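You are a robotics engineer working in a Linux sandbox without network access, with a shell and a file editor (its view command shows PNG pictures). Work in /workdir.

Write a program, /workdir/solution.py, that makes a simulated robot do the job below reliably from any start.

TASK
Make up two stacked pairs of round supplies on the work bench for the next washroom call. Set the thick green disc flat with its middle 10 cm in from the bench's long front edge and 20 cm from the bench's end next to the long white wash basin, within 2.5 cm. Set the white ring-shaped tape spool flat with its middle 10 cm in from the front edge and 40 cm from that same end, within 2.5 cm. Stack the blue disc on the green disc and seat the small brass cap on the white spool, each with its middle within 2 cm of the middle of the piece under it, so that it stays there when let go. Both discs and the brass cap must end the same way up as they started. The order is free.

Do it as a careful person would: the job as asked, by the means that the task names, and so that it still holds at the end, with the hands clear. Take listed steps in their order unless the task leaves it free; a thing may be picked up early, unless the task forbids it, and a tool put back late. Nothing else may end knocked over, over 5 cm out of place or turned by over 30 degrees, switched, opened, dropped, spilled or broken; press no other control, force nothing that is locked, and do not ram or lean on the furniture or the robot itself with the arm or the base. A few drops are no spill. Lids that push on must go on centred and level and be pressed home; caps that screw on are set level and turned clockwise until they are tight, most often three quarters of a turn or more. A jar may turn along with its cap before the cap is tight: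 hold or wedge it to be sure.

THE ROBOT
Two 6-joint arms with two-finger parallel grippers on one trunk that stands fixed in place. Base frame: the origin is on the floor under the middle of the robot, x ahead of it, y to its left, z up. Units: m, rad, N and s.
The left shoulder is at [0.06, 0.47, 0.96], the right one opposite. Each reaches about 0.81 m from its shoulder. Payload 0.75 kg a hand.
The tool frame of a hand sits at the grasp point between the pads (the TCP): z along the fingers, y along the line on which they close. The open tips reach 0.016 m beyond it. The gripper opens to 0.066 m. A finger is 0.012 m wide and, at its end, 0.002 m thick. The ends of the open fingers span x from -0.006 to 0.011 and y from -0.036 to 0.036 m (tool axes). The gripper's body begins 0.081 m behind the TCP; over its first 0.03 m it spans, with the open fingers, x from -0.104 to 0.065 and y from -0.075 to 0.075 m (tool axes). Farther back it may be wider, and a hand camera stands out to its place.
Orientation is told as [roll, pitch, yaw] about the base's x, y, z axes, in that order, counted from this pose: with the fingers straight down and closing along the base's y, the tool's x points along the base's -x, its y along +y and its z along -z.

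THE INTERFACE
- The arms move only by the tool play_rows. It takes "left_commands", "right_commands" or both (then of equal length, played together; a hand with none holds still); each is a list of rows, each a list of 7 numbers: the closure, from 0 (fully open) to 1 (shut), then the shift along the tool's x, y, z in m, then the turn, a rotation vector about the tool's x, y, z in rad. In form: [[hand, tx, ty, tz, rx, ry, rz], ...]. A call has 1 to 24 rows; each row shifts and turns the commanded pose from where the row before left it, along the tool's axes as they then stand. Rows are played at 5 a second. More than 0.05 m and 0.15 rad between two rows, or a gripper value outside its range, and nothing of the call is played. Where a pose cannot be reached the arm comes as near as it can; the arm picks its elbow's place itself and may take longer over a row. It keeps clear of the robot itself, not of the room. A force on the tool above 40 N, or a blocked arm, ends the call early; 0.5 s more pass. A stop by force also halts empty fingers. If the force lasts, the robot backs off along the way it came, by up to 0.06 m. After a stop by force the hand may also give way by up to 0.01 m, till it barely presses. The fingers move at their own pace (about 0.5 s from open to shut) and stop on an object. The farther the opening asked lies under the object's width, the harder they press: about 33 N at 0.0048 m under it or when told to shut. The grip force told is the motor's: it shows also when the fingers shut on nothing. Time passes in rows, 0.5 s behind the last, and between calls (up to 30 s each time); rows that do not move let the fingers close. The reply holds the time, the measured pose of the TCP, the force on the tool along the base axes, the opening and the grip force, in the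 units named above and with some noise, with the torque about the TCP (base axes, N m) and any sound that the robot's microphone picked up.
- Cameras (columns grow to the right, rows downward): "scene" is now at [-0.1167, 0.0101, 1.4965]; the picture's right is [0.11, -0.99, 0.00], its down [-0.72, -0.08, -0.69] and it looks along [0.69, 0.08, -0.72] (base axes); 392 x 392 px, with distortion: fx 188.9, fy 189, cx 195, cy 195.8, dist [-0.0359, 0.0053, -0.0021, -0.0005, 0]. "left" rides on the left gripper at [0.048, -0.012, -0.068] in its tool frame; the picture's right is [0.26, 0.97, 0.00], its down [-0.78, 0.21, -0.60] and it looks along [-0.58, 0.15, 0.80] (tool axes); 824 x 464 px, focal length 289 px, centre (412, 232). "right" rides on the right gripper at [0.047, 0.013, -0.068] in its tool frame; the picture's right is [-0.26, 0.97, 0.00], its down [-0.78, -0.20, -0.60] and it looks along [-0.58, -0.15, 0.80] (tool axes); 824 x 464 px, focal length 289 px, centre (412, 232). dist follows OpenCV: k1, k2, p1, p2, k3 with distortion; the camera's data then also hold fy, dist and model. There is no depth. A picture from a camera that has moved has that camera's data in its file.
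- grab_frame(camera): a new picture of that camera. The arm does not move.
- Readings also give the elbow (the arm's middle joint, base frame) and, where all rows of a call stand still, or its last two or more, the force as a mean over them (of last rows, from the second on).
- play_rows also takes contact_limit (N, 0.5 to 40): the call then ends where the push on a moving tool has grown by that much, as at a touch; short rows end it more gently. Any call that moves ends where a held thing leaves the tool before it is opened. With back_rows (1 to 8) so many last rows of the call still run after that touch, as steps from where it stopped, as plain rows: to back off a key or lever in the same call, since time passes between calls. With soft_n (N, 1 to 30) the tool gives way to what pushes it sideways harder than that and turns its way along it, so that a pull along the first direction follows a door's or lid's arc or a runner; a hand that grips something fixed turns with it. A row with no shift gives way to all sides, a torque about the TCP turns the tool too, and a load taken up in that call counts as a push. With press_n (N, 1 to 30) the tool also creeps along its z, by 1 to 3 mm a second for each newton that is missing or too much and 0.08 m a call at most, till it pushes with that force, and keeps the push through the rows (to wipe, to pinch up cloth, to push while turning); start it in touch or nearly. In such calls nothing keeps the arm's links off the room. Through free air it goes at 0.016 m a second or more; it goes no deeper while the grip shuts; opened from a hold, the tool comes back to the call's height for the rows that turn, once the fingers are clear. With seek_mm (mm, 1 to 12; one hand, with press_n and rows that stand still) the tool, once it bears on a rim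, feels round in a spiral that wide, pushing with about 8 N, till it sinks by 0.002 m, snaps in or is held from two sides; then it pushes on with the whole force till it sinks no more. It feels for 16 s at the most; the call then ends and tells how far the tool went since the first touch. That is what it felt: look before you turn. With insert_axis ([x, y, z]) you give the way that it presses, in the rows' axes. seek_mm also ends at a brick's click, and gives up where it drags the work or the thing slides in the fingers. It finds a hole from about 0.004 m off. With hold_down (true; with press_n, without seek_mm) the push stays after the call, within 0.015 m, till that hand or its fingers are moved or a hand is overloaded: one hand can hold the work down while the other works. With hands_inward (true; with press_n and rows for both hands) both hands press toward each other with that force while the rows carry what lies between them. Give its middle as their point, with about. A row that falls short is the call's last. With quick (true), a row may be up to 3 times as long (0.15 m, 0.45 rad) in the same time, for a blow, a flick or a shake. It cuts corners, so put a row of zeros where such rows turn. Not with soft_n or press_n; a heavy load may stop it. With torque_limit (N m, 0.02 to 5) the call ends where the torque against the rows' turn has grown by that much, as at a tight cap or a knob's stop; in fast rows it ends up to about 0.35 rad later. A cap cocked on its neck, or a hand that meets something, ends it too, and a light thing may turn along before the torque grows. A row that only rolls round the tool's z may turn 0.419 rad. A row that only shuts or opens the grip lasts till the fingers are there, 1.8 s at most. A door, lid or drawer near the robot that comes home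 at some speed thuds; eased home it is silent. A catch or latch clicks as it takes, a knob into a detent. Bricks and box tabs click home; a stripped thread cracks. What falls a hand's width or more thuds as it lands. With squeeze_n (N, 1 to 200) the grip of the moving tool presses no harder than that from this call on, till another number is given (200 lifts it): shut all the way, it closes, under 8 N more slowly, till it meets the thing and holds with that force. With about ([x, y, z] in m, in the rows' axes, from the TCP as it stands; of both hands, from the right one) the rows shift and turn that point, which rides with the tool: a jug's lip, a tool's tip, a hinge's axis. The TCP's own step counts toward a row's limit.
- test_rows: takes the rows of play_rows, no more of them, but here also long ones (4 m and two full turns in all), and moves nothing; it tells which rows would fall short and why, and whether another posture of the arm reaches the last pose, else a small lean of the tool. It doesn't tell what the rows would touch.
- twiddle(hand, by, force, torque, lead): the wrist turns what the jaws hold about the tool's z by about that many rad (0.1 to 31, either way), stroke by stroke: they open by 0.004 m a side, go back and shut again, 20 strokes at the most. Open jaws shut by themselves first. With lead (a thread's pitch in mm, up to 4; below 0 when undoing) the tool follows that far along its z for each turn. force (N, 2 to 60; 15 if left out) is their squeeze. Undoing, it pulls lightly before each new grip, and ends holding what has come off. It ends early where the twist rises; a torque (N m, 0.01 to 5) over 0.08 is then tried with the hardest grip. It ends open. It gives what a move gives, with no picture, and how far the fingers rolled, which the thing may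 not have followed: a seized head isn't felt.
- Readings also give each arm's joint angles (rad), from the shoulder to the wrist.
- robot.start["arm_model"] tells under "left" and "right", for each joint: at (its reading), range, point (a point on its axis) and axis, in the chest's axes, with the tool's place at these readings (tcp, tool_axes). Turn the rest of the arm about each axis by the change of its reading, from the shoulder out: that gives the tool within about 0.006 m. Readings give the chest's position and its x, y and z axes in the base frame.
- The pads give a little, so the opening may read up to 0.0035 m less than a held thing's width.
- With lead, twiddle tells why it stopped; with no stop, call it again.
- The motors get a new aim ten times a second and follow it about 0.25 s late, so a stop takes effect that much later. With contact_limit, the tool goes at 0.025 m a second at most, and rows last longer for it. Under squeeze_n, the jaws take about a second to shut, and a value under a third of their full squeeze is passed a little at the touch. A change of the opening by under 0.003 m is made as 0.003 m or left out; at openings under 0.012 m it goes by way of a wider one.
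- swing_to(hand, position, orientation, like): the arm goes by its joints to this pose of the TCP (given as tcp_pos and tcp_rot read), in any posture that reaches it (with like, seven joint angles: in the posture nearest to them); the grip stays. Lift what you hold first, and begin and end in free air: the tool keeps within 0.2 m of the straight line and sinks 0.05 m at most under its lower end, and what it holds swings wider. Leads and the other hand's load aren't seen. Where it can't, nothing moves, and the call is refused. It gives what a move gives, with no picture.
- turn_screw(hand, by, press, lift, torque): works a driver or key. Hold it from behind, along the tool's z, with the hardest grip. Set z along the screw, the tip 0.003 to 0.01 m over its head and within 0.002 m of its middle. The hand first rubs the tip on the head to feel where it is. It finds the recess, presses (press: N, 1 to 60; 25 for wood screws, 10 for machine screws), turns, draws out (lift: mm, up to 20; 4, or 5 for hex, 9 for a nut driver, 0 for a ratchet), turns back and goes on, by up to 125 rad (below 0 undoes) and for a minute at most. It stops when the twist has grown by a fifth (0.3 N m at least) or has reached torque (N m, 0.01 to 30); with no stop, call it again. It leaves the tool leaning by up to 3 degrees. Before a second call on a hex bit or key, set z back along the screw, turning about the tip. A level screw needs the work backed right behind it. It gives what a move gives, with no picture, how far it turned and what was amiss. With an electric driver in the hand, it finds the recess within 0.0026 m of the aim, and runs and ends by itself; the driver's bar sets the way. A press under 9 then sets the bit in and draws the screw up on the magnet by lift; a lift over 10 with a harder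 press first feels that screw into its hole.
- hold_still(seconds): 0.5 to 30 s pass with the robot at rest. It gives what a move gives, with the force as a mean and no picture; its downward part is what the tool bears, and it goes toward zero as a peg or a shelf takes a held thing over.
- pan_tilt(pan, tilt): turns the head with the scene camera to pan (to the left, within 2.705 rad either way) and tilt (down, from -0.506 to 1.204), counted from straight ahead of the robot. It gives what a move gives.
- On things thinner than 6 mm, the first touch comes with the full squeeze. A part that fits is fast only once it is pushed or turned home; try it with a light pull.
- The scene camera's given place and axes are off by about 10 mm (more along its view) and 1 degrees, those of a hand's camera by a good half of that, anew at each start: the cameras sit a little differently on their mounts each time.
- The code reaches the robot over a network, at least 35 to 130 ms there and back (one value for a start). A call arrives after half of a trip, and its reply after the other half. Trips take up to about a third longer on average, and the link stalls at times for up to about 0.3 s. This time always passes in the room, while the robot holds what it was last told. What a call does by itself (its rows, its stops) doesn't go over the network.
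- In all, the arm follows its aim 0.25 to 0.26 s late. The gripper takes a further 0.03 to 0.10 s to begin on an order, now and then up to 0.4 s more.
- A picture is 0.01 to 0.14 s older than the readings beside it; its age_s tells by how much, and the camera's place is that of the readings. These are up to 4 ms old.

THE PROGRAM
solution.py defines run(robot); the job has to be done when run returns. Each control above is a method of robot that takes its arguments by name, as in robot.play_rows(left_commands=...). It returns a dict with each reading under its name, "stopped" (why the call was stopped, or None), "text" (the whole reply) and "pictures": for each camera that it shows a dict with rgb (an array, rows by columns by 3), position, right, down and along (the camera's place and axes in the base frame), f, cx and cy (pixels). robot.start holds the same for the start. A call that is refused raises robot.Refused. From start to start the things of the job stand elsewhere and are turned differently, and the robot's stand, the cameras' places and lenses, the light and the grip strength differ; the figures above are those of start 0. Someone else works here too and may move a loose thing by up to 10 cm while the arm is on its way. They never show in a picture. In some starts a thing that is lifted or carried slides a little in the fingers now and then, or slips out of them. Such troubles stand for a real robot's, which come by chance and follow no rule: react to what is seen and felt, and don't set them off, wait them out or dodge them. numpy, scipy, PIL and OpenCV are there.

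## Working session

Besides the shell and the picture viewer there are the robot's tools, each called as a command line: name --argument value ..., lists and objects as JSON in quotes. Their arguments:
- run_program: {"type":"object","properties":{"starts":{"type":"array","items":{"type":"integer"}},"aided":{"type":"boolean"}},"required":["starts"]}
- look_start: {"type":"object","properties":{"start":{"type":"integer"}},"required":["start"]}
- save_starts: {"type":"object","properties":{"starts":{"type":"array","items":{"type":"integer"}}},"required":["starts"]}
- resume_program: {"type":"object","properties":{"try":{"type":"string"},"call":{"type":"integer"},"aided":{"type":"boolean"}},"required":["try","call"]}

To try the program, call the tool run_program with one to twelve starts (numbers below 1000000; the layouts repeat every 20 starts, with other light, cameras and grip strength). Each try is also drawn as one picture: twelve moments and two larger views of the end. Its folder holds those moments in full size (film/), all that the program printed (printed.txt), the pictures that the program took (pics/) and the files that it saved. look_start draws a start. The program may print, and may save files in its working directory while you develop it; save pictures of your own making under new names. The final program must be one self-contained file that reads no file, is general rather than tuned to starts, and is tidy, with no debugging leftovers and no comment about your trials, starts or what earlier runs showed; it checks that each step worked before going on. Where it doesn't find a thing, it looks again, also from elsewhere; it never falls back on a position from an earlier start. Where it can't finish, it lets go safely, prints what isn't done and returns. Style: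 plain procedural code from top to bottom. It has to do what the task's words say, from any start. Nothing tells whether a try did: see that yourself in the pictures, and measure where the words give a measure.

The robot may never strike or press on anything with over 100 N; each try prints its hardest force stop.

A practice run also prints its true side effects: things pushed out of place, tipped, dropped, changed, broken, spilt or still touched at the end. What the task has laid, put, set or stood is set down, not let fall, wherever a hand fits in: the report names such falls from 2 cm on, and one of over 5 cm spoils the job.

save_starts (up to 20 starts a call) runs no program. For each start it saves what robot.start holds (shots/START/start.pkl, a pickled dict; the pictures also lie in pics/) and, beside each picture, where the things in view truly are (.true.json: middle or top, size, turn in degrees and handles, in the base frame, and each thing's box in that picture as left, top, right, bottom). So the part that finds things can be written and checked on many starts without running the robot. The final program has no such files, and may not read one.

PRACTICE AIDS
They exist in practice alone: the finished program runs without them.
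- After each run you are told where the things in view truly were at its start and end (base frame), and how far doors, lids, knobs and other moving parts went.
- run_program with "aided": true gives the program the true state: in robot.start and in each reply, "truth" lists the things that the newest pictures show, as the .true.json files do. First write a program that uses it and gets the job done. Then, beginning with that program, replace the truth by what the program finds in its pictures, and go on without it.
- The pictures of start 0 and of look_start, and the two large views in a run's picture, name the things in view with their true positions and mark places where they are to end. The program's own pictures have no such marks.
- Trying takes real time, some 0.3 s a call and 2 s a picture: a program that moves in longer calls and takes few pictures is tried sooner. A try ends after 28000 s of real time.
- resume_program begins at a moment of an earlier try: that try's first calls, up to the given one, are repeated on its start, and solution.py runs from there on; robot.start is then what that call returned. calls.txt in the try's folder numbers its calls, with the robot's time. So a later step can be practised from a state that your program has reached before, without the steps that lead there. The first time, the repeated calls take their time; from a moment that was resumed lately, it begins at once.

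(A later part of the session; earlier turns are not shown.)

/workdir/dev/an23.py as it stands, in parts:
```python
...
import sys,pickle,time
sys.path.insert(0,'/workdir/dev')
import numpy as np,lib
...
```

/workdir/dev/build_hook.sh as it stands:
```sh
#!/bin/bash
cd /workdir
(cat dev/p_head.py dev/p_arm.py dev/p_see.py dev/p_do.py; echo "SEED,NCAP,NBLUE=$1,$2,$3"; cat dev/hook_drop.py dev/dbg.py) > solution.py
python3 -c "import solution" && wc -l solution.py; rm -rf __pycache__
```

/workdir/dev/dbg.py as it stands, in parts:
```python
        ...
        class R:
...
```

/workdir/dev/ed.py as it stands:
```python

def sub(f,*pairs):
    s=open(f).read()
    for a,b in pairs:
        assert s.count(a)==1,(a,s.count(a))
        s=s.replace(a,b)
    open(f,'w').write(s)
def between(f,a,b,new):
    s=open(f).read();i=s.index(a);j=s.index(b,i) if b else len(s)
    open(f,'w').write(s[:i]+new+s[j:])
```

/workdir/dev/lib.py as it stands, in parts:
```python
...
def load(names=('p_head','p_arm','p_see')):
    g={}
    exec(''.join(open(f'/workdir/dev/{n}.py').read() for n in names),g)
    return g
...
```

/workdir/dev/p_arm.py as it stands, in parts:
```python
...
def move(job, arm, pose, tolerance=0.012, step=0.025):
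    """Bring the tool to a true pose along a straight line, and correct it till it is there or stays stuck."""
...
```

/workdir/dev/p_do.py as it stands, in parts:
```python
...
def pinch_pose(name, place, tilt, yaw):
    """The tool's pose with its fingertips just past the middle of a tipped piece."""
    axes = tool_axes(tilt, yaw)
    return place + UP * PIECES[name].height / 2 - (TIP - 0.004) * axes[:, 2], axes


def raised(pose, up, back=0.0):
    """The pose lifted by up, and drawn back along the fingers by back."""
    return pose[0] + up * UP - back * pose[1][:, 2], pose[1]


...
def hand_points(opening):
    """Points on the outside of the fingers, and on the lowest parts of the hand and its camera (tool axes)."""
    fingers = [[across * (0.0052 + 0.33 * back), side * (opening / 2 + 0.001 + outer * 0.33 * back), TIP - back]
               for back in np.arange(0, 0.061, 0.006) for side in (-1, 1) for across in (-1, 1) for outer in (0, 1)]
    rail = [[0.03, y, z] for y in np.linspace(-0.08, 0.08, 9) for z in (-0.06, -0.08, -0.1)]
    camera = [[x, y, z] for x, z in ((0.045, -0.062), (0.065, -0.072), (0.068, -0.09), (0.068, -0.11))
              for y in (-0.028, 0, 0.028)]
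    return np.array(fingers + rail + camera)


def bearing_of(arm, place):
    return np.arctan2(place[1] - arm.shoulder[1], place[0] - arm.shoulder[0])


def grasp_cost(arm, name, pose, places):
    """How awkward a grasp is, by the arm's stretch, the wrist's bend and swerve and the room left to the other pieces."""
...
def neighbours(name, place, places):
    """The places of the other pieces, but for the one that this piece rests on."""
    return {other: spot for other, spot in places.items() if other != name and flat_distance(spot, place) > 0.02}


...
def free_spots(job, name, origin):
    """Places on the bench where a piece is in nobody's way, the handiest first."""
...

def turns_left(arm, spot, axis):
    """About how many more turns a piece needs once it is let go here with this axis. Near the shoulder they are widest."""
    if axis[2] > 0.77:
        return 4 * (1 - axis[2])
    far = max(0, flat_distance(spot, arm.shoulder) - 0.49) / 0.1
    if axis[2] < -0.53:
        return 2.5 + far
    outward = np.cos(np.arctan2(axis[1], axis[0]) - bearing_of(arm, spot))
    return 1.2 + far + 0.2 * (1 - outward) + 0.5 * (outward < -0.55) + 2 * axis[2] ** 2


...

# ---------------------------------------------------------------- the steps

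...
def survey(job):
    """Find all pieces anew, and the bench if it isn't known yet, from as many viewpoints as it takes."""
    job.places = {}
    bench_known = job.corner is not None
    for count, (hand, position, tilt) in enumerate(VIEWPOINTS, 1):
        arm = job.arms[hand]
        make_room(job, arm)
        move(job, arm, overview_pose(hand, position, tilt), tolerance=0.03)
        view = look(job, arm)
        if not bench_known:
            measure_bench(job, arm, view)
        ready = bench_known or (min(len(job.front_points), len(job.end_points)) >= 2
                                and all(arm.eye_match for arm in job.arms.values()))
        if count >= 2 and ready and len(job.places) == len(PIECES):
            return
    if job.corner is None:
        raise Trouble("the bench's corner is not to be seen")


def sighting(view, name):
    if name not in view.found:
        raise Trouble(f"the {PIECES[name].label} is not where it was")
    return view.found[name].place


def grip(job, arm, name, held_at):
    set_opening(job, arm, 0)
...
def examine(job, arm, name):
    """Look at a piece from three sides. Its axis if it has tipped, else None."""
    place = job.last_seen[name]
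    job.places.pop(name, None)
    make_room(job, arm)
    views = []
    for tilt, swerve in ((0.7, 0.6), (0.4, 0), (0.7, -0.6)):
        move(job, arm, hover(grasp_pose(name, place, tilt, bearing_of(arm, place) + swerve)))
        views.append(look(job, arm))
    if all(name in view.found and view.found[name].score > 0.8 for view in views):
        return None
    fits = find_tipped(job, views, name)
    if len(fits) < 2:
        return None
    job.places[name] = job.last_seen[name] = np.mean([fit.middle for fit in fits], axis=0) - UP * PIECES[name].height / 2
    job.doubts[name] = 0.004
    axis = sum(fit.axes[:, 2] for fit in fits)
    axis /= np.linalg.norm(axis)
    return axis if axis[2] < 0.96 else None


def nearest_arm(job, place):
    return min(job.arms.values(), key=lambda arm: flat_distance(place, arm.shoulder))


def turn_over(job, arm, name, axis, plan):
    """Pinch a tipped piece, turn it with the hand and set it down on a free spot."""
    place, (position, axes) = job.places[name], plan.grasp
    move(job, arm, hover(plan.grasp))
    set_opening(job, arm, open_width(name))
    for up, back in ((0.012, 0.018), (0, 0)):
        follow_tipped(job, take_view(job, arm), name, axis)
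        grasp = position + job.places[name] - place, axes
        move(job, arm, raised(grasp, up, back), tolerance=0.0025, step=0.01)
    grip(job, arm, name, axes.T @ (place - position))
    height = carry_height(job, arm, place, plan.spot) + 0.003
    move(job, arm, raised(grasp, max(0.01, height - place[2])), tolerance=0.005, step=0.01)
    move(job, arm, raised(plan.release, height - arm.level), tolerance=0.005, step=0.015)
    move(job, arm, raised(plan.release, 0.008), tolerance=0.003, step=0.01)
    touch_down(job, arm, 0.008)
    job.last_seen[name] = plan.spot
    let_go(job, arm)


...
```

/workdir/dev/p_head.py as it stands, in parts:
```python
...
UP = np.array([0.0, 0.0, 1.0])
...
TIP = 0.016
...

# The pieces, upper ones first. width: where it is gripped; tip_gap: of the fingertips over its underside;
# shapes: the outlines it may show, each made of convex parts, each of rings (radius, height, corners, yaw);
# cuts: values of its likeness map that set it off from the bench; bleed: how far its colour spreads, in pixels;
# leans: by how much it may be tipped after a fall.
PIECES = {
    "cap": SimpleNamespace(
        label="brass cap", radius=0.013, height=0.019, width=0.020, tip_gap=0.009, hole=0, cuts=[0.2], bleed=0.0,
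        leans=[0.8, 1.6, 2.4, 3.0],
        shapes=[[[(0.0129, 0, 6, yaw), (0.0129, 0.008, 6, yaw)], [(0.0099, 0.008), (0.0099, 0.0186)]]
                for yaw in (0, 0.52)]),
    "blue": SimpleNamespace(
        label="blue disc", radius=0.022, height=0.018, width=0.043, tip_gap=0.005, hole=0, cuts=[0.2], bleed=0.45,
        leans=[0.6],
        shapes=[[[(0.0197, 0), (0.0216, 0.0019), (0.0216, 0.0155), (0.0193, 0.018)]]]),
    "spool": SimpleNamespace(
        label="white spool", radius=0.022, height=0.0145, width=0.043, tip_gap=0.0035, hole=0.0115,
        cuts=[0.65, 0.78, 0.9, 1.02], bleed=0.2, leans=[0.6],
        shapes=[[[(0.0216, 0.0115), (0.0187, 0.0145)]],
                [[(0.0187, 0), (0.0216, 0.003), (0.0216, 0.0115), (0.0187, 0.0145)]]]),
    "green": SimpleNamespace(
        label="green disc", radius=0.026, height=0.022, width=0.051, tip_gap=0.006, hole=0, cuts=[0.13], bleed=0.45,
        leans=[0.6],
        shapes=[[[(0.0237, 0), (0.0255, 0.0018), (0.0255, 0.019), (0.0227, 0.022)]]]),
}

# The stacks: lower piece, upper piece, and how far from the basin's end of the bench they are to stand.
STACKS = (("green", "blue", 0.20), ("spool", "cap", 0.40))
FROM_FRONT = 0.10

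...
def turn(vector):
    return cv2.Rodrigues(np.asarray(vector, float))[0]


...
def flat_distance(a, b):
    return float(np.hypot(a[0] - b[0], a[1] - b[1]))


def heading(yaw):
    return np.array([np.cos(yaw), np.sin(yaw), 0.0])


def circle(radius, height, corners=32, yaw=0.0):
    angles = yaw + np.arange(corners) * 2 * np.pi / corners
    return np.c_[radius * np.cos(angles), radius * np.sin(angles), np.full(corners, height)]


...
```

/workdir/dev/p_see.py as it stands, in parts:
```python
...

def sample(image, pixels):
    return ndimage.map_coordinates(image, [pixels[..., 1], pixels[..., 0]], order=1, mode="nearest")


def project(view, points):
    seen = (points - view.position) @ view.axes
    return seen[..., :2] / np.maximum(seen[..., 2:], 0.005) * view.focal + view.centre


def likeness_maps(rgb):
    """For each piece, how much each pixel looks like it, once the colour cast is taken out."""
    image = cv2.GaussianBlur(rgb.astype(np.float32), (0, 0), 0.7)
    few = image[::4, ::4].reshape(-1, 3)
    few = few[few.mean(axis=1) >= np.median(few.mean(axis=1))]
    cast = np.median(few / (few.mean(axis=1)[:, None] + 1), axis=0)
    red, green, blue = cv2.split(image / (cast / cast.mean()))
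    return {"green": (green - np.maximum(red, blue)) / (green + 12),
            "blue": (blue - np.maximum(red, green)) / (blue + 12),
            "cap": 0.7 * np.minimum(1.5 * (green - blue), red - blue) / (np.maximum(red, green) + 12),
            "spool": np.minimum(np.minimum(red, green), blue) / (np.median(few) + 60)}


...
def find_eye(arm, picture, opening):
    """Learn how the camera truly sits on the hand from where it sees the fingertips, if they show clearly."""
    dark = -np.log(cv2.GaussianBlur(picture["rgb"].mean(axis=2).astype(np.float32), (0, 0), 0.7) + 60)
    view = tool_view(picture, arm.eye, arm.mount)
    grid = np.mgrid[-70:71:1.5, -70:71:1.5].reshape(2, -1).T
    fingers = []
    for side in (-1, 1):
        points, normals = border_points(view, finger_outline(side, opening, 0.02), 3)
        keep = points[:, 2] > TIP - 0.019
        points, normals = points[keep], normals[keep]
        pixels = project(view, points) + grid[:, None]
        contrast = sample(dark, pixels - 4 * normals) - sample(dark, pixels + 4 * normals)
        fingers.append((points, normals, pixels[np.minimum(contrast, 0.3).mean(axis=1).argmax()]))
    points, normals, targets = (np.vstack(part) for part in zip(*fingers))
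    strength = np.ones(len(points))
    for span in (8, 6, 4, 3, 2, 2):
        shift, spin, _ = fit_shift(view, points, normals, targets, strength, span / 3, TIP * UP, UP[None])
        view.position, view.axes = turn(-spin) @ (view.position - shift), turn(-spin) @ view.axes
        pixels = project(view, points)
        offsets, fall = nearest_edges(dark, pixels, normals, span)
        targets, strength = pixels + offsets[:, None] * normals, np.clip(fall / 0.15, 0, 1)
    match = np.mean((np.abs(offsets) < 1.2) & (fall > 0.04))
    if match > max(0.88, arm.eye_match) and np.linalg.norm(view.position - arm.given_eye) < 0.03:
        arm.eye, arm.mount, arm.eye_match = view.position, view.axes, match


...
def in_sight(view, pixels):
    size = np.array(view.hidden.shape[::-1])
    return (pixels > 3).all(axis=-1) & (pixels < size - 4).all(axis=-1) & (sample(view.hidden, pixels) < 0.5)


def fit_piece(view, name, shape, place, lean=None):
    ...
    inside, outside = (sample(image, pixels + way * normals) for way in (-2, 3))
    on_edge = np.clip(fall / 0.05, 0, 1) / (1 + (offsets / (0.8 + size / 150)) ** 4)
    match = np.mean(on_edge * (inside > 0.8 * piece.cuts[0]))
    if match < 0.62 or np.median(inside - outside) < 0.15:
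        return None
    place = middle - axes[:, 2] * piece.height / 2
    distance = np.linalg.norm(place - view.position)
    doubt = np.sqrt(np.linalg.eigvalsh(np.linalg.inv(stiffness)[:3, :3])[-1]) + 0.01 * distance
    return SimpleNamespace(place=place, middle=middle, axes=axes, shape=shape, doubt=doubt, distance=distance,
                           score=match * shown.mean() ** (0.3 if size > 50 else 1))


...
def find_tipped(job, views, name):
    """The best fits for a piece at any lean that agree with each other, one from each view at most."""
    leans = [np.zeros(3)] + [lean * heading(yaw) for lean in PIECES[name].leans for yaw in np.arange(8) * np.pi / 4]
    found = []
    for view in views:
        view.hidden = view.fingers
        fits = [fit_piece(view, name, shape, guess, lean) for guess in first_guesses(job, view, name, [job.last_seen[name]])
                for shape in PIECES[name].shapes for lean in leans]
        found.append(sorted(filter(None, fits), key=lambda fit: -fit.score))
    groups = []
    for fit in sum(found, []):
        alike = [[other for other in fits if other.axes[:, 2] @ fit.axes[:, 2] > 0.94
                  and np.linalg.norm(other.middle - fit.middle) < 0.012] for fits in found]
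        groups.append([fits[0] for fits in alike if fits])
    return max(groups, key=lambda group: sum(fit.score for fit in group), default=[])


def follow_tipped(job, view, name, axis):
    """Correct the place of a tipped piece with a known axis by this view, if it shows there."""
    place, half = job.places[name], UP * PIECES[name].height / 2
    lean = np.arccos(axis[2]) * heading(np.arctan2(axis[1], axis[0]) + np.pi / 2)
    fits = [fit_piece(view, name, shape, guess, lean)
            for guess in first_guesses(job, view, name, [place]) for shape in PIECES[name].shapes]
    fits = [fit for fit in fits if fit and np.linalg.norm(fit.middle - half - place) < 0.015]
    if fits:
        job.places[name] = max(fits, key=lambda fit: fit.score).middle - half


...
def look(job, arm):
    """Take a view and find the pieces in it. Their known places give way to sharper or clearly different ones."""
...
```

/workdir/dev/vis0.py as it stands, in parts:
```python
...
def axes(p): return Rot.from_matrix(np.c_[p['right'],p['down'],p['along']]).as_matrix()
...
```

View /tmp/a.png

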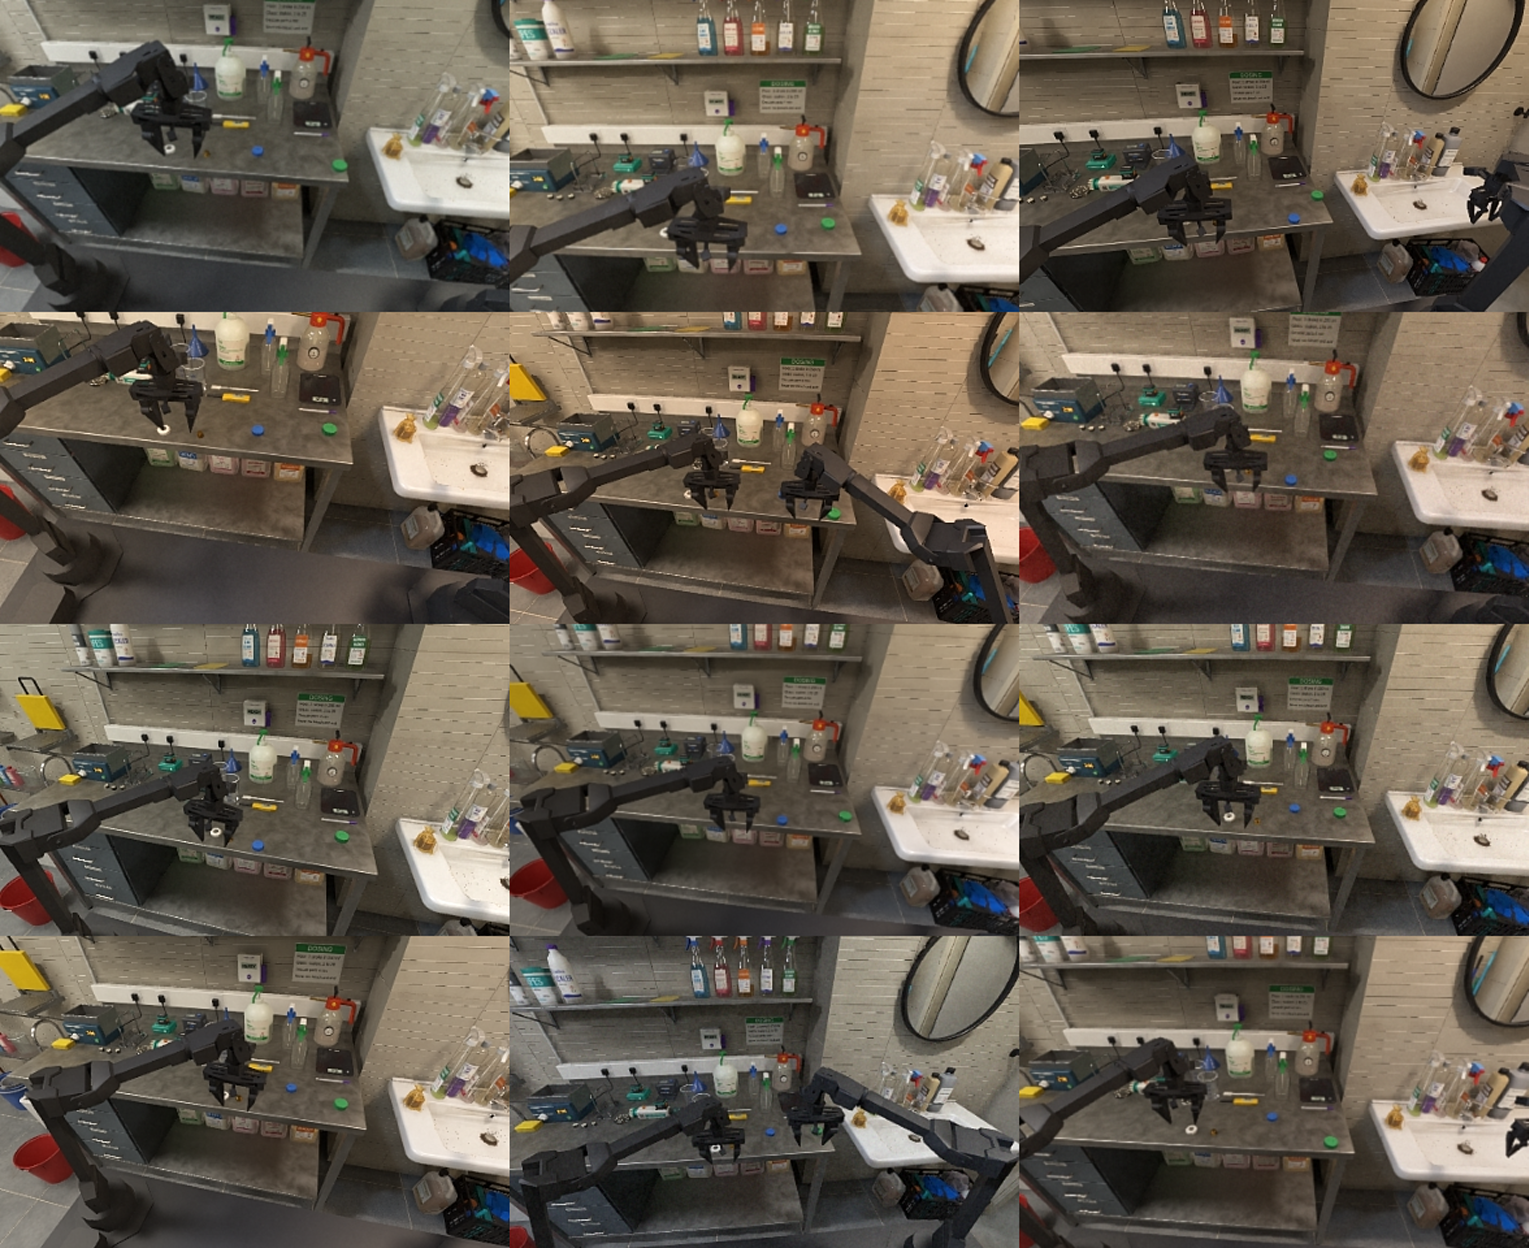

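```bash
cd /workdir; mkdir -p dev/bak3; cp dev/p_*.py dev/bak3/; cat > /tmp/e5.py <<'EOF'
import sys; sys.path.insert(0,'/workdir/dev')
from ed import *
between('dev/p_head.py',"# The pieces, upper ones first.","# The stacks:",'''# The pieces, upper ones first.
#   width, tip_gap: how wide it is between the fingers, and how high their tips go over its underside
#   hole, dimpled: the radius of a hole through it, and whether a dimple marks its top
#   cuts, bleed: values of its likeness map that set it off from the bench, and how far its colour spreads
#   leans, steady: by how much it may be tipped after a fall, and how far off level its axis may be on its side
#   shapes: the outlines it may show, each made of convex parts, each of rings (radius, height, corners, yaw)
PIECES = {
    "cap": SimpleNamespace(
        label="brass cap", radius=0.013, height=0.019, width=0.020, tip_gap=0.009, hole=0, dimpled=False,
        cuts=[0.2], bleed=0.0, leans=[0.8, 1.6, 2.4, 3.0], steady=0.53,
        shapes=[[[(0.0129, 0, 6, yaw), (0.0129, 0.008, 6, yaw)], [(0.0099, 0.008), (0.0099, 0.0186)]]
                for yaw in (0, 0.52)]),
    "blue": SimpleNamespace(
        label="blue disc", radius=0.022, height=0.018, width=0.043, tip_gap=0.005, hole=0, dimpled=True,
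        cuts=[0.2], bleed=0.45, leans=[0.6, 1.4], steady=0.2,
        shapes=[[[(0.0197, 0), (0.0216, 0.0019), (0.0216, 0.0155), (0.0193, 0.018)]]]),
    "spool": SimpleNamespace(
        label="white spool", radius=0.022, height=0.0145, width=0.043, tip_gap=0.0035, hole=0.0115, dimpled=False,
        cuts=[0.65, 0.78, 0.9, 1.02], bleed=0.2, leans=[0.6], steady=0.2,
        shapes=[[[(0.0216, 0.0115), (0.0187, 0.0145)]],
                [[(0.0187, 0), (0.0216, 0.003), (0.0216, 0.0115), (0.0187, 0.0145)]]]),
    "green": SimpleNamespace(
        label="green disc", radius=0.026, height=0.022, width=0.051, tip_gap=0.006, hole=0, dimpled=True,
        cuts=[0.13], bleed=0.45, leans=[0.6, 1.4], steady=0.2,
        shapes=[[[(0.0237, 0), (0.0255, 0.0018), (0.0255, 0.019), (0.0227, 0.022)]]]),
}

''')
sub('dev/p_see.py',
 ("    return SimpleNamespace(place=place, middle=middle, axes=axes, shape=shape, doubt=doubt, distance=distance,\n                           score=",
  "    return SimpleNamespace(view=view, place=place, middle=middle, axes=axes, shape=shape, doubt=doubt,\n                           distance=distance, score="),
 ("        view.hidden = view.fingers\n",""),
 ("def follow_tipped(",'''def top_side(name, fit):
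    """The way a disc's top faces, by whether the dark rim of its dimple shows. The longer, the surer."""
    piece, view, axis = PIECES[name], fit.view, fit.axes[:, 2]
    facing = axis @ (view.position - fit.middle) / fit.distance
    rings = [circle(share * piece.radius, np.sign(facing) * piece.height / 2) for share in np.arange(0.1, 0.66, 0.025)]
    pixels = project(view, fit.middle + np.array(rings) @ fit.axes.T)
    if not piece.dimpled or abs(facing) < 0.35 or not in_sight(view, pixels).all():
        return np.zeros(3)
    light = np.log(sample(blurred(view.picture["rgb"].max(axis=2)), pixels) + 10)
    grooves = (np.minimum(light[:-10], light[10:]) - light[5:-5]).max(axis=0)
    return (np.percentile(grooves, 80) - 0.04) * np.sign(facing) * axis


def follow_tipped('''),
 ("def sample(image, pixels):",'''def blurred(image):
    return cv2.GaussianBlur(image.astype(np.float32), (0, 0), 0.7)


def sample(image, pixels):'''),
 ("cv2.GaussianBlur(rgb.astype(np.float32), (0, 0), 0.7)","blurred(rgb)"),
 ('cv2.GaussianBlur(picture["rgb"].mean(axis=2).astype(np.float32), (0, 0), 0.7)','blurred(picture["rgb"].mean(axis=2))'),
)
between('dev/p_do.py',"def turns_left(","# ---------------------------------------------------------------- the steps",'''def turns_left(arm, name, spot, axis):
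    """About how many more turns a piece needs once it is let go with this axis. They are widest near the shoulder."""
    if axis[2] > 0.77:
        return 4 * (1 - axis[2])
    far = max(0, flat_distance(spot, arm.shoulder) - 0.49) / 0.1
    if axis[2] < -PIECES[name].steady:
        return 3 + far
    outward = np.cos(np.arctan2(axis[1], axis[0]) - bearing_of(arm, spot))
    return 1.2 + far + 0.2 * (1 - outward) + 0.5 * (outward < -0.55) + 0.6 * min(1, axis[2] / PIECES[name].steady) ** 2


def plan_righting(job, arm, name, axis):
    """The grasp and the release that leave a tipped piece upright, or else lying handier for that; or None."""
    piece, place, tilts = PIECES[name], job.places[name], np.radians(np.arange(-35, 56, 10))
    others = neighbours(name, place, job.places)
    grasps, releases = [], []
    for tilt, skew in product(tilts, np.radians(np.arange(0, 360, 15))):
        pose = pinch_pose(name, place, tilt, np.arctan2(axis[1], axis[0]) + skew)
        cost = grasp_cost(arm, name, pose, others) + 6 * (1 - axis[2] ** 2) * np.sin(2 * skew) ** 2
        if cost < np.inf and abs(pose[1][:, 1] @ axis) * (piece.width - piece.height) < 0.007:
            grasps.append((cost, pose))
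    spots = [np.r_[spot[:2], arm.level] for spot in free_spots(job, name, place)]
    spots = spots[:18:3] + sorted(spots, key=lambda spot: flat_distance(spot, arm.shoulder))[:4]
    for spot, tilt, swerve in product(spots, tilts, np.linspace(-1.5, 1.5, 7)):
        pose = pinch_pose(name, spot, tilt, bearing_of(arm, spot) + swerve)
        cost = grasp_cost(arm, name, pose, others) + 5 * flat_distance(spot, place)
        if cost < np.inf:
            releases.append((cost, pose, spot))
    plans = []
    for (cost_up, grasp), (cost_down, release, spot) in product(grasps, releases):
        turned = release[1] @ grasp[1].T @ axis
        higher = piece.radius * np.hypot(*turned[:2]) + piece.height / 2 * (abs(turned[2]) - 1)
        plans.append(SimpleNamespace(cost=cost_up + cost_down + 10 * turns_left(arm, name, spot, turned),
                                     grasp=grasp, release=raised(release, higher), spot=spot))
    return min(plans, key=lambda plan: plan.cost, default=None)


''')
between('dev/p_do.py',"        views.append(look(job, arm))\n","def nearest_arm(",'''        view = look(job, arm)
        view.hidden = view.fingers
        views.append(view)
    fits = [view.found[name] for view in views if name in view.found and view.found[name].score > 0.8]
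    if len(fits) < len(views):
        fits = find_tipped(job, views, name)
        if len(fits) < 2:
            return None
        place = np.mean([fit.middle for fit in fits], axis=0) - UP * PIECES[name].height / 2
        job.places[name], job.last_seen[name], job.doubts[name] = place, place, 0.004
    axis = sum(fit.axes[:, 2] for fit in fits)
    axis /= np.linalg.norm(axis)
    if sum(top_side(name, fit) for fit in fits) @ axis < 0:
        axis = -axis
    return axis if axis[2] < 0.96 else None


''')
sub('dev/p_do.py',
 ("    return np.array(fingers + rail + camera)","    back = [[-0.104, y, z] for y in (-0.04, 0, 0.04) for z in (-0.081, -0.11)]\n    return np.array(fingers + rail + camera + back)"),
 ("""    fingers = [[across * (0.0052 + 0.33 * back), side * (opening / 2 + 0.001 + outer * 0.33 * back), TIP - back]
               for back in np.arange""","""    fingers = [[across * (0.0052 + 0.33 * up), side * (opening / 2 + 0.001 + outer * 0.33 * up), TIP - up]
               for up in np.arange"""),
)
EOF
python3 /tmp/e5.py; sed -i 's/min(1, axis\[2\] \/ PIECES\[name\].steady) \*\* 2/min(1, axis[2] \/ PIECES[name].steady) ** 2/' dev/p_do.py
cat > dev/an25.py <<'EOF'
# kinematic trial of the righting planner for the blue disc
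import sys,pickle,time
sys.path.insert(0,'/workdir/dev')
import numpy as np,lib
from types import SimpleNamespace
from multiprocessing import Pool
G=lib.load(('p_head','p_arm','p_see','p_do'));S=SimpleNamespace(**G)
arms={}
for L in pickle.load(open('runs/018_start16/log.pkl','rb')):
    arm=pickle.loads(L['pre'])[0];arms[arm.hand]=arm
def trial(seed):
    g=np.random.default_rng(seed);end=g.choice([-.26,-.31,-.36])
    for a in arms.values(): a.level=.86;a.twist=S.turn(g.normal(0,.03,3))
    corner=np.array([.5+g.normal(.003,.003),end,.86])
    goals={'green':corner+[.1,.2,0],'spool':corner+[.1,.4,0]}
    places=dict(goals);places['cap']=np.array([.555,end+.52,.86])
    while 1:
        p=goals['green']+g.uniform(.05,.095)*S.heading(g.uniform(0,6.28))
        if p[0]>.51: break
    places['blue']=p;lean=np.radians(179.9);az=g.uniform(0,6.28)
    job=SimpleNamespace(arms=arms,places=places,corner=corner,along=np.array([0,1.,0]),goals=goals,set_down=set(),last_seen={})
    out=['%d %s'%(seed,np.round(p[:2]*1e3))]
    for k in range(7):
        axis=S.heading(az)*np.sin(lean)+S.UP*np.cos(lean);arm=S.nearest_arm(job,places['blue'])
        t=time.time();pl=S.plan_righting(job,arm,'blue',axis)
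        if pl is None: return 99,out+['none d=%.2f'%S.flat_distance(places['blue'],arm.shoulder)]
        a=pl.release[1]@pl.grasp[1].T@axis;l=np.degrees(np.arccos(a[2]));tl=lambda m:np.degrees(np.arctan2(-m[2,0],-m[2,2]));yw=lambda a:np.degrees(np.arctan2(-a[0,1],a[1,1]))
        out.append('%s %.0f>%.0f t%.0f>%.0f y%.0f>%.0f c%.0f %s %.0fs'%(arm.hand[0],np.degrees(lean),l,tl(pl.grasp[1]),tl(pl.release[1]),yw(pl.grasp[1]),yw(pl.release[1]),pl.cost,np.round(pl.spot[:2]*1e3),time.time()-t))
        if l<55: return k+1,out
        lean=np.radians(90 if l<104 else 179.9);az=np.arctan2(a[1],a[0])+g.normal(0,.1);places['blue']=pl.spot+[*g.normal(0,.005,2),.013*(l<104)]
    return 50,out
if __name__=='__main__':
    with Pool(2) as p: R=p.map(trial,range(int(sys.argv[1])))
    print(np.unique([r[0] for r in R],return_counts=True))
    for n,o in R[:14]+[r for r in R[14:] if r[0]>3]: print(n,' | '.join(o))
EOF
time python3 dev/an25.py 40; time python3 dev/an23.py 60
```

```text
(array([ 2,  3,  4, 50, 99]), array([32,  1,  1,  5,  1]))
2 0 [ 674. -190.] | r 180>90 t55>-35 y69>-65 c26 [ 551. -280.] 1s | r 90>10 t-35>45 y116>-8 c7 [ 611. -260.] 1s
2 1 [678. -97.] | r 180>100 t45>-35 y16>112 c39 [ 550. -230.] 1s | r 90>10 t-35>45 y-65>24 c8 [ 650. -210.] 1s
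2 2 [ 571. -212.] | r 180>90 t55>-35 y82>107 c25 [ 550. -280.] 1s | r 90>10 t-35>45 y-75>21 c7 [ 650. -240.] 1s
3 3 [ 665. -106.] | r 180>150 t35>5 y36>21 c38 [ 547. -280.] 1s | r 180>90 t-35>55 y109>-32 c25 [ 547. -240.] 2s | r 90>30 t-5>55 y-38>-35 c12 [ 567. -260.] 1s
2 4 [ 518. -184.] | r 180>90 t-35>55 y-65>-36 c25 [ 548. -280.] 2s | r 90>30 t-5>55 y-27>-35 c10 [ 568. -260.] 1s
2 5 [ 653. -160.] | r 180>90 t55>-35 y-5>107 c31 [ 546. -280.] 1s | r 90>18 t-35>45 y-65>53 c10 [ 566. -240.] 1s
2 6 [ 638. -152.] | r 180>90 t55>-35 y93>-60 c37 [ 552. -230.] 1s | r 90>10 t-35>45 y114>24 c10 [ 652. -210.] 1s
2 7 [ 523. -143.] | r 180>90 t55>-35 y-11>107 c26 [ 552. -280.] 2s | r 90>10 t-35>45 y-71>21 c7 [ 652. -240.] 1s
2 8 [ 551. -153.] | r 180>90 t55>-35 y-18>107 c25 [ 551. -280.] 1s | r 90>10 t-35>45 y-73>-8 c7 [ 631. -260.] 1s
2 9 [557. -90.] | r 180>90 t55>-35 y-6>-60 c30 [ 549. -230.] 1s | r 90>18 t-25>55 y113>12 c15 [569. -30.] 1s
2 10 [ 672. -179.] | r 180>90 t55>-35 y72>-65 c32 [ 551. -280.] 1s | r 90>10 t-35>45 y111>21 c7 [ 651. -240.] 1s
50 11 [ 536. -124.] | r 180>180 t15>15 y43>31 c38 [ 548. -180.] 1s | r 180>90 t-35>55 y-60>-23 c40 [ 548. -140.] 1s | r 90>90 t35>35 y-25>31 c22 [ 548. -180.] 1s | r 90>90 t15>15 y30>34 c22 [ 548. -140.] 1s | r 90>90 t15>15 y29>31 c20 [ 548. -180.] 1s | r 90>90 t15>15 y27>32 c21 [ 548. -160.] 1s | r 90>90 t15>15 y30>30 c22 [ 568. -180.] 1s
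2 12 [ 656. -180.] | r 180>90 t55>-35 y61>112 c30 [ 544. -230.] 1s | r 90>10 t-35>45 y-65>26 c8 [ 604. -210.] 1s
2 13 [ 694. -169.] | r 180>90 t55>-35 y58>-65 c27 [ 548. -280.] 1s | r 90>10 t-35>45 y113>21 c7 [ 648. -240.] 1s
4 14 [541. -91.] | r 180>170 t25>15 y44>31 c38 [ 550. -180.] 1s | r 180>90 t-35>55 y-64>91 c35 [ 550. -140.] 1s | r 90>90 t25>25 y91>31 c22 [ 550. -180.] 1s | r 90>30 t-5>55 y33>18 c17 [550.  40.] 1s
50 21 [ 558. -143.] | r 180>170 t25>15 y26>31 c38 [ 545. -180.] 1s | r 180>90 t-35>55 y124>-25 c31 [ 545. -160.] 1s | r 90>90 t25>25 y-16>31 c21 [ 545. -180.] 1s | r 90>90 t15>15 y38>30 c21 [ 565. -180.] 1s | r 90>90 t15>15 y33>33 c21 [ 545. -160.] 1s | r 90>90 t15>15 y33>30 c21 [ 565. -180.] 1s | r 90>90 t25>25 y31>31 c20 [ 545. -180.] 1s
50 23 [524. -45.] | r 180>160 t35>15 y44>31 c39 [ 550. -180.] 1s | r 180>90 t-35>55 y-63>5 c39 [ 550. -140.] 1s | r 90>90 t25>25 y2>31 c21 [ 550. -180.] 0s | r 90>90 t25>25 y28>34 c22 [ 550. -140.] 0s | r 90>90 t25>25 y32>31 c20 [ 550. -180.] 0s | r 90>90 t25>25 y31>30 c22 [ 570. -180.] 0s | r 90>90 t25>25 y37>32 c21 [ 550. -160.] 0s
99 27 [666. -82.] | none d=0.72
50 34 [676. -77.] | r 180>140 t55>15 y73>31 c64 [ 549. -180.] 0s | r 180>90 t-35>55 y124>-23 c36 [ 549. -140.] 1s | r 90>90 t35>35 y-28>31 c23 [ 549. -180.] 1s | r 90>90 t15>15 y29>34 c22 [ 549. -140.] 1s | r 90>90 t25>25 y38>31 c20 [ 549. -180.] 1s | r 90>90 t15>15 y37>34 c22 [ 549. -140.] 0s | r 90>90 t25>25 y40>31 c20 [ 549. -180.] 0s
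50 35 [ 638. -144.] | r 180>160 t35>15 y29>31 c38 [ 548. -180.] 1s | r 180>90 t-35>55 y124>-23 c37 [ 548. -140.] 1s | r 90>90 t25>25 y-20>31 c22 [ 548. -180.] 1s | r 90>90 t15>15 y34>32 c21 [ 548. -160.] 1s | r 90>90 t15>15 y29>30 c22 [ 568. -180.] 1s | r 90>90 t15>15 y25>32 c21 [ 548. -160.] 1s | r 90>90 t15>15 y45>30 c22 [ 568. -180.] 0s
(array([ 1,  2, 99]), array([16, 42,  2]))
2 0 [644. -48.] | r 96>95 t45>5 c23 [ 551. -280.] | r 96>16 t-25>55 c9 [ 551. -260.]
1 1 [605.  52.] | l 96>30 t35>-35 c27 [550. 350.]
1 2 [533.  10.] | l 96>16 t45>-35 c8 [550. 360.]
1 3 [569.  67.] | l 96>16 t45>-35 c8 [547. 360.]
99 4 [661.  -1.] | none d=0.76
1 5 [543. -42.] | r 96>16 t55>-35 c11 [ 546. -280.]
2 6 [698.  95.] | l 179>91 t55>-35 c26 [552. 410.] | l 96>16 t-35>45 c7 [552. 390.]
1 7 [586. 102.] | l 96>6 t55>-35 c8 [552. 360.]
2 8 [609. 107.] | l 96>94 t45>-5 c16 [551. 420.] | l 96>16 t-35>45 c6 [591. 380.]
2 9 [540.  96.] | l 96>86 t25>35 c15 [549. 410.] | l 96>36 t-5>55 c10 [569. 390.]
1 10 [650. -47.] | r 96>31 t55>-35 c24 [ 551. -280.]
1 11 [551. 196.] | l 96>6 t-35>55 c11 [568. 220.]
2 12 [690.  92.] | l 96>93 t55>-5 c18 [544. 390.] | l 96>6 t-35>55 c6 [564. 410.]
2 13 [581. 136.] | l 179>100 t45>-35 c21 [548. 420.] | l 96>6 t55>-35 c9 [548. 380.]
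99 44 [672.  19.] | none d=0.76
real	0m44.306s
user	1m24.777s
sys	0m0.424s

real	1m30.478s
user	2m53.363s
sys	0m1.308s
```

```bash
cd /workdir; cat > /tmp/e6.py <<'EOF'
import sys; sys.path.insert(0,'/workdir/dev')
from ed import *
sub('dev/p_do.py',
 ("""    outward = np.cos(np.arctan2(axis[1], axis[0]) - bearing_of(arm, spot))
    return 1.2 + far + 0.2 * (1 - outward) + 0.5 * (outward < -0.55) + 0.6 * min(1, axis[2] / PIECES[name].steady) ** 2
""","""    lengthwise = (axis @ heading(bearing_of(arm, spot))) ** 2
    return 1.2 + far + 0.5 * lengthwise + 0.6 * min(1, axis[2] / PIECES[name].steady) ** 2
"""),
 ("    plans = []\n    for (cost_up, grasp)","    plans, before = [], turns_left(arm, name, place, axis)\n    for (cost_up, grasp)"),
 ("""        plans.append(SimpleNamespace(cost=cost_up + cost_down + 10 * turns_left(arm, name, spot, turned),
""","""        after = turns_left(arm, name, spot, turned)
        plans.append(SimpleNamespace(cost=cost_up + cost_down + 10 * after + 30 * (after > before - 0.3),
"""),
)
EOF
python3 /tmp/e6.py; python3 dev/an25.py 60; python3 dev/an23.py 60
```

```text
(array([ 2,  3,  4, 99]), array([52,  1,  6,  1]))
2 0 [ 674. -190.] | r 180>90 t55>-35 y69>-65 c24 [ 551. -280.] 1s | r 90>10 t-35>45 y116>-8 c7 [ 611. -260.] 1s
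2 1 [678. -97.] | r 180>100 t45>-35 y16>112 c37 [ 550. -230.] 1s | r 90>10 t-35>45 y-65>24 c8 [ 650. -210.] 1s
2 2 [ 571. -212.] | r 180>90 t55>-35 y82>107 c23 [ 550. -280.] 1s | r 90>10 t-35>45 y-75>21 c7 [ 650. -240.] 2s
3 3 [ 665. -106.] | r 180>150 t35>5 y36>21 c38 [ 547. -280.] 0s | r 180>90 t-35>55 y109>83 c25 [ 547. -240.] 1s | r 90>30 t-5>55 y77>-35 c12 [ 567. -260.] 1s
2 4 [ 518. -184.] | r 180>90 t55>-35 y-20>107 c23 [ 548. -280.] 2s | r 90>10 t-35>45 y-64>-10 c8 [ 608. -280.] 1s
2 5 [ 653. -160.] | r 180>90 t55>-35 y-5>107 c29 [ 546. -280.] 0s | r 90>18 t-35>45 y-65>53 c10 [ 566. -240.] 1s
2 6 [ 638. -152.] | r 180>90 t55>-35 y93>-60 c35 [ 552. -230.] 0s | r 90>10 t-35>45 y114>24 c10 [ 652. -210.] 1s
2 7 [ 523. -143.] | r 180>90 t55>-35 y-11>107 c24 [ 552. -280.] 2s | r 90>10 t-35>45 y-71>21 c7 [ 652. -240.] 1s
2 8 [ 551. -153.] | r 180>90 t55>-35 y-18>107 c23 [ 551. -280.] 1s | r 90>10 t-35>45 y-73>-8 c7 [ 631. -260.] 1s
2 9 [557. -90.] | r 180>90 t55>-35 y-6>-60 c28 [ 549. -230.] 1s | r 90>18 t-25>55 y113>12 c15 [569. -30.] 1s
2 10 [ 672. -179.] | r 180>90 t55>-35 y72>-65 c29 [ 551. -280.] 1s | r 90>10 t-35>45 y111>21 c7 [ 651. -240.] 1s
2 11 [ 536. -124.] | r 180>100 t55>-25 y-17>-55 c47 [ 548. -180.] 1s | r 90>10 t-35>45 y124>26 c14 [ 648. -180.] 1s
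2 12 [ 656. -180.] | r 180>90 t55>-35 y61>112 c27 [ 544. -230.] 1s | r 90>10 t-35>45 y-65>26 c8 [ 604. -210.] 1s
2 13 [ 694. -169.] | r 180>90 t55>-35 y58>-65 c25 [ 548. -280.] 1s | r 90>10 t-35>45 y113>21 c7 [ 648. -240.] 1s
4 21 [ 558. -143.] | r 180>170 t25>15 y26>31 c38 [ 545. -180.] 1s | r 180>90 t-35>55 y124>90 c32 [ 545. -160.] 1s | r 90>90 t25>25 y84>88 c55 [ 545. -180.] 1s | r 90>18 t-35>45 y125>30 c14 [ 605. -160.] 1s
4 23 [524. -45.] | r 180>160 t35>15 y44>31 c39 [ 550. -180.] 1s | r 180>90 t-35>55 y-63>-23 c40 [ 550. -140.] 1s | r 90>90 t45>45 y-27>117 c34 [ 550. -180.] 1s | r 90>18 t-35>45 y129>31 c16 [ 570. -160.] 0s
99 27 [666. -82.] | none d=0.72
4 34 [676. -77.] | r 180>140 t55>15 y73>31 c64 [ 549. -180.] 0s | r 180>90 t-35>55 y124>91 c36 [ 549. -140.] 1s | r 90>90 t25>25 y71>88 c25 [ 549. -180.] 1s | r 90>33 t-5>55 y116>16 c27 [549.  20.] 1s
4 35 [ 638. -144.] | r 180>160 t35>15 y29>31 c38 [ 548. -180.] 1s | r 180>90 t-35>55 y124>91 c38 [ 548. -140.] 1s | r 90>90 t25>25 y79>88 c55 [ 548. -180.] 1s | r 90>18 t-35>45 y122>30 c16 [ 608. -160.] 1s
4 42 [549. -43.] | r 180>160 t35>15 y13>31 c39 [ 547. -180.] 1s | r 180>90 t-35>55 y125>91 c36 [ 547. -140.] 1s | r 90>90 t35>35 y94>-55 c31 [ 547. -180.] 1s | r 90>20 t-15>55 y-61>17 c17 [547.  20.] 1s
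4 49 [654. -13.] | r 180>150 t45>15 y36>31 c47 [ 543. -180.] 1s | r 180>100 t-25>55 y121>92 c48 [ 543. -140.] 1s | r 90>90 t35>35 y97>-55 c30 [ 543. -180.] 1s | r 90>20 t-15>55 y-57>17 c15 [543.  20.] 1s
(array([ 1,  2, 99]), array([16, 42,  2]))
2 0 [644. -48.] | r 96>95 t45>5 c22 [ 551. -280.] | r 96>6 t-35>55 c8 [ 551. -260.]
1 1 [605.  52.] | l 96>30 t35>-35 c27 [550. 350.]
1 2 [533.  10.] | l 96>16 t45>-35 c8 [550. 360.]
1 3 [569.  67.] | l 96>16 t45>-35 c8 [547. 360.]
99 4 [661.  -1.] | none d=0.76
1 5 [543. -42.] | r 96>16 t55>-35 c11 [ 546. -280.]
2 6 [698.  95.] | l 179>91 t55>-35 c24 [552. 410.] | l 96>16 t-35>45 c7 [552. 390.]
1 7 [586. 102.] | l 96>6 t55>-35 c8 [552. 360.]
2 8 [609. 107.] | l 96>94 t45>-5 c14 [551. 420.] | l 96>6 t55>-35 c8 [551. 380.]
2 9 [540.  96.] | l 96>93 t55>-5 c16 [549. 410.] | l 96>6 t55>-35 c8 [549. 370.]
1 10 [650. -47.] | r 96>31 t55>-35 c24 [ 551. -280.]
1 11 [551. 196.] | l 96>6 t-35>55 c11 [568. 220.]
2 12 [690.  92.] | l 96>93 t55>-5 c17 [544. 390.] | l 96>6 t-35>55 c8 [564. 410.]
2 13 [581. 136.] | l 179>100 t45>-35 c19 [548. 420.] | l 96>6 t55>-35 c9 [548. 380.]
99 44 [672.  19.] | none d=0.76
```

```bash
cd /workdir; cat > /tmp/e7.py <<'EOF'
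import sys; sys.path.insert(0,'/workdir/dev')
from ed import *
sub('dev/p_do.py',
 ("    move(job, arm, raised(plan.release, height - arm.level), tolerance=0.005, step=0.015)\n",
  """    halfway = np.r_[(place + plan.spot)[:2] / 2, height + 0.01]
    move(job, arm, pinch_pose(name, halfway, 0.45, bearing_of(arm, halfway)), step=0.015)
    move(job, arm, raised(plan.release, height - arm.level), tolerance=0.005, step=0.015)
"""),
)
EOF
python3 /tmp/e7.py; dev/build_hook.sh 2 0 2
```

```text
1397 solution.py
```

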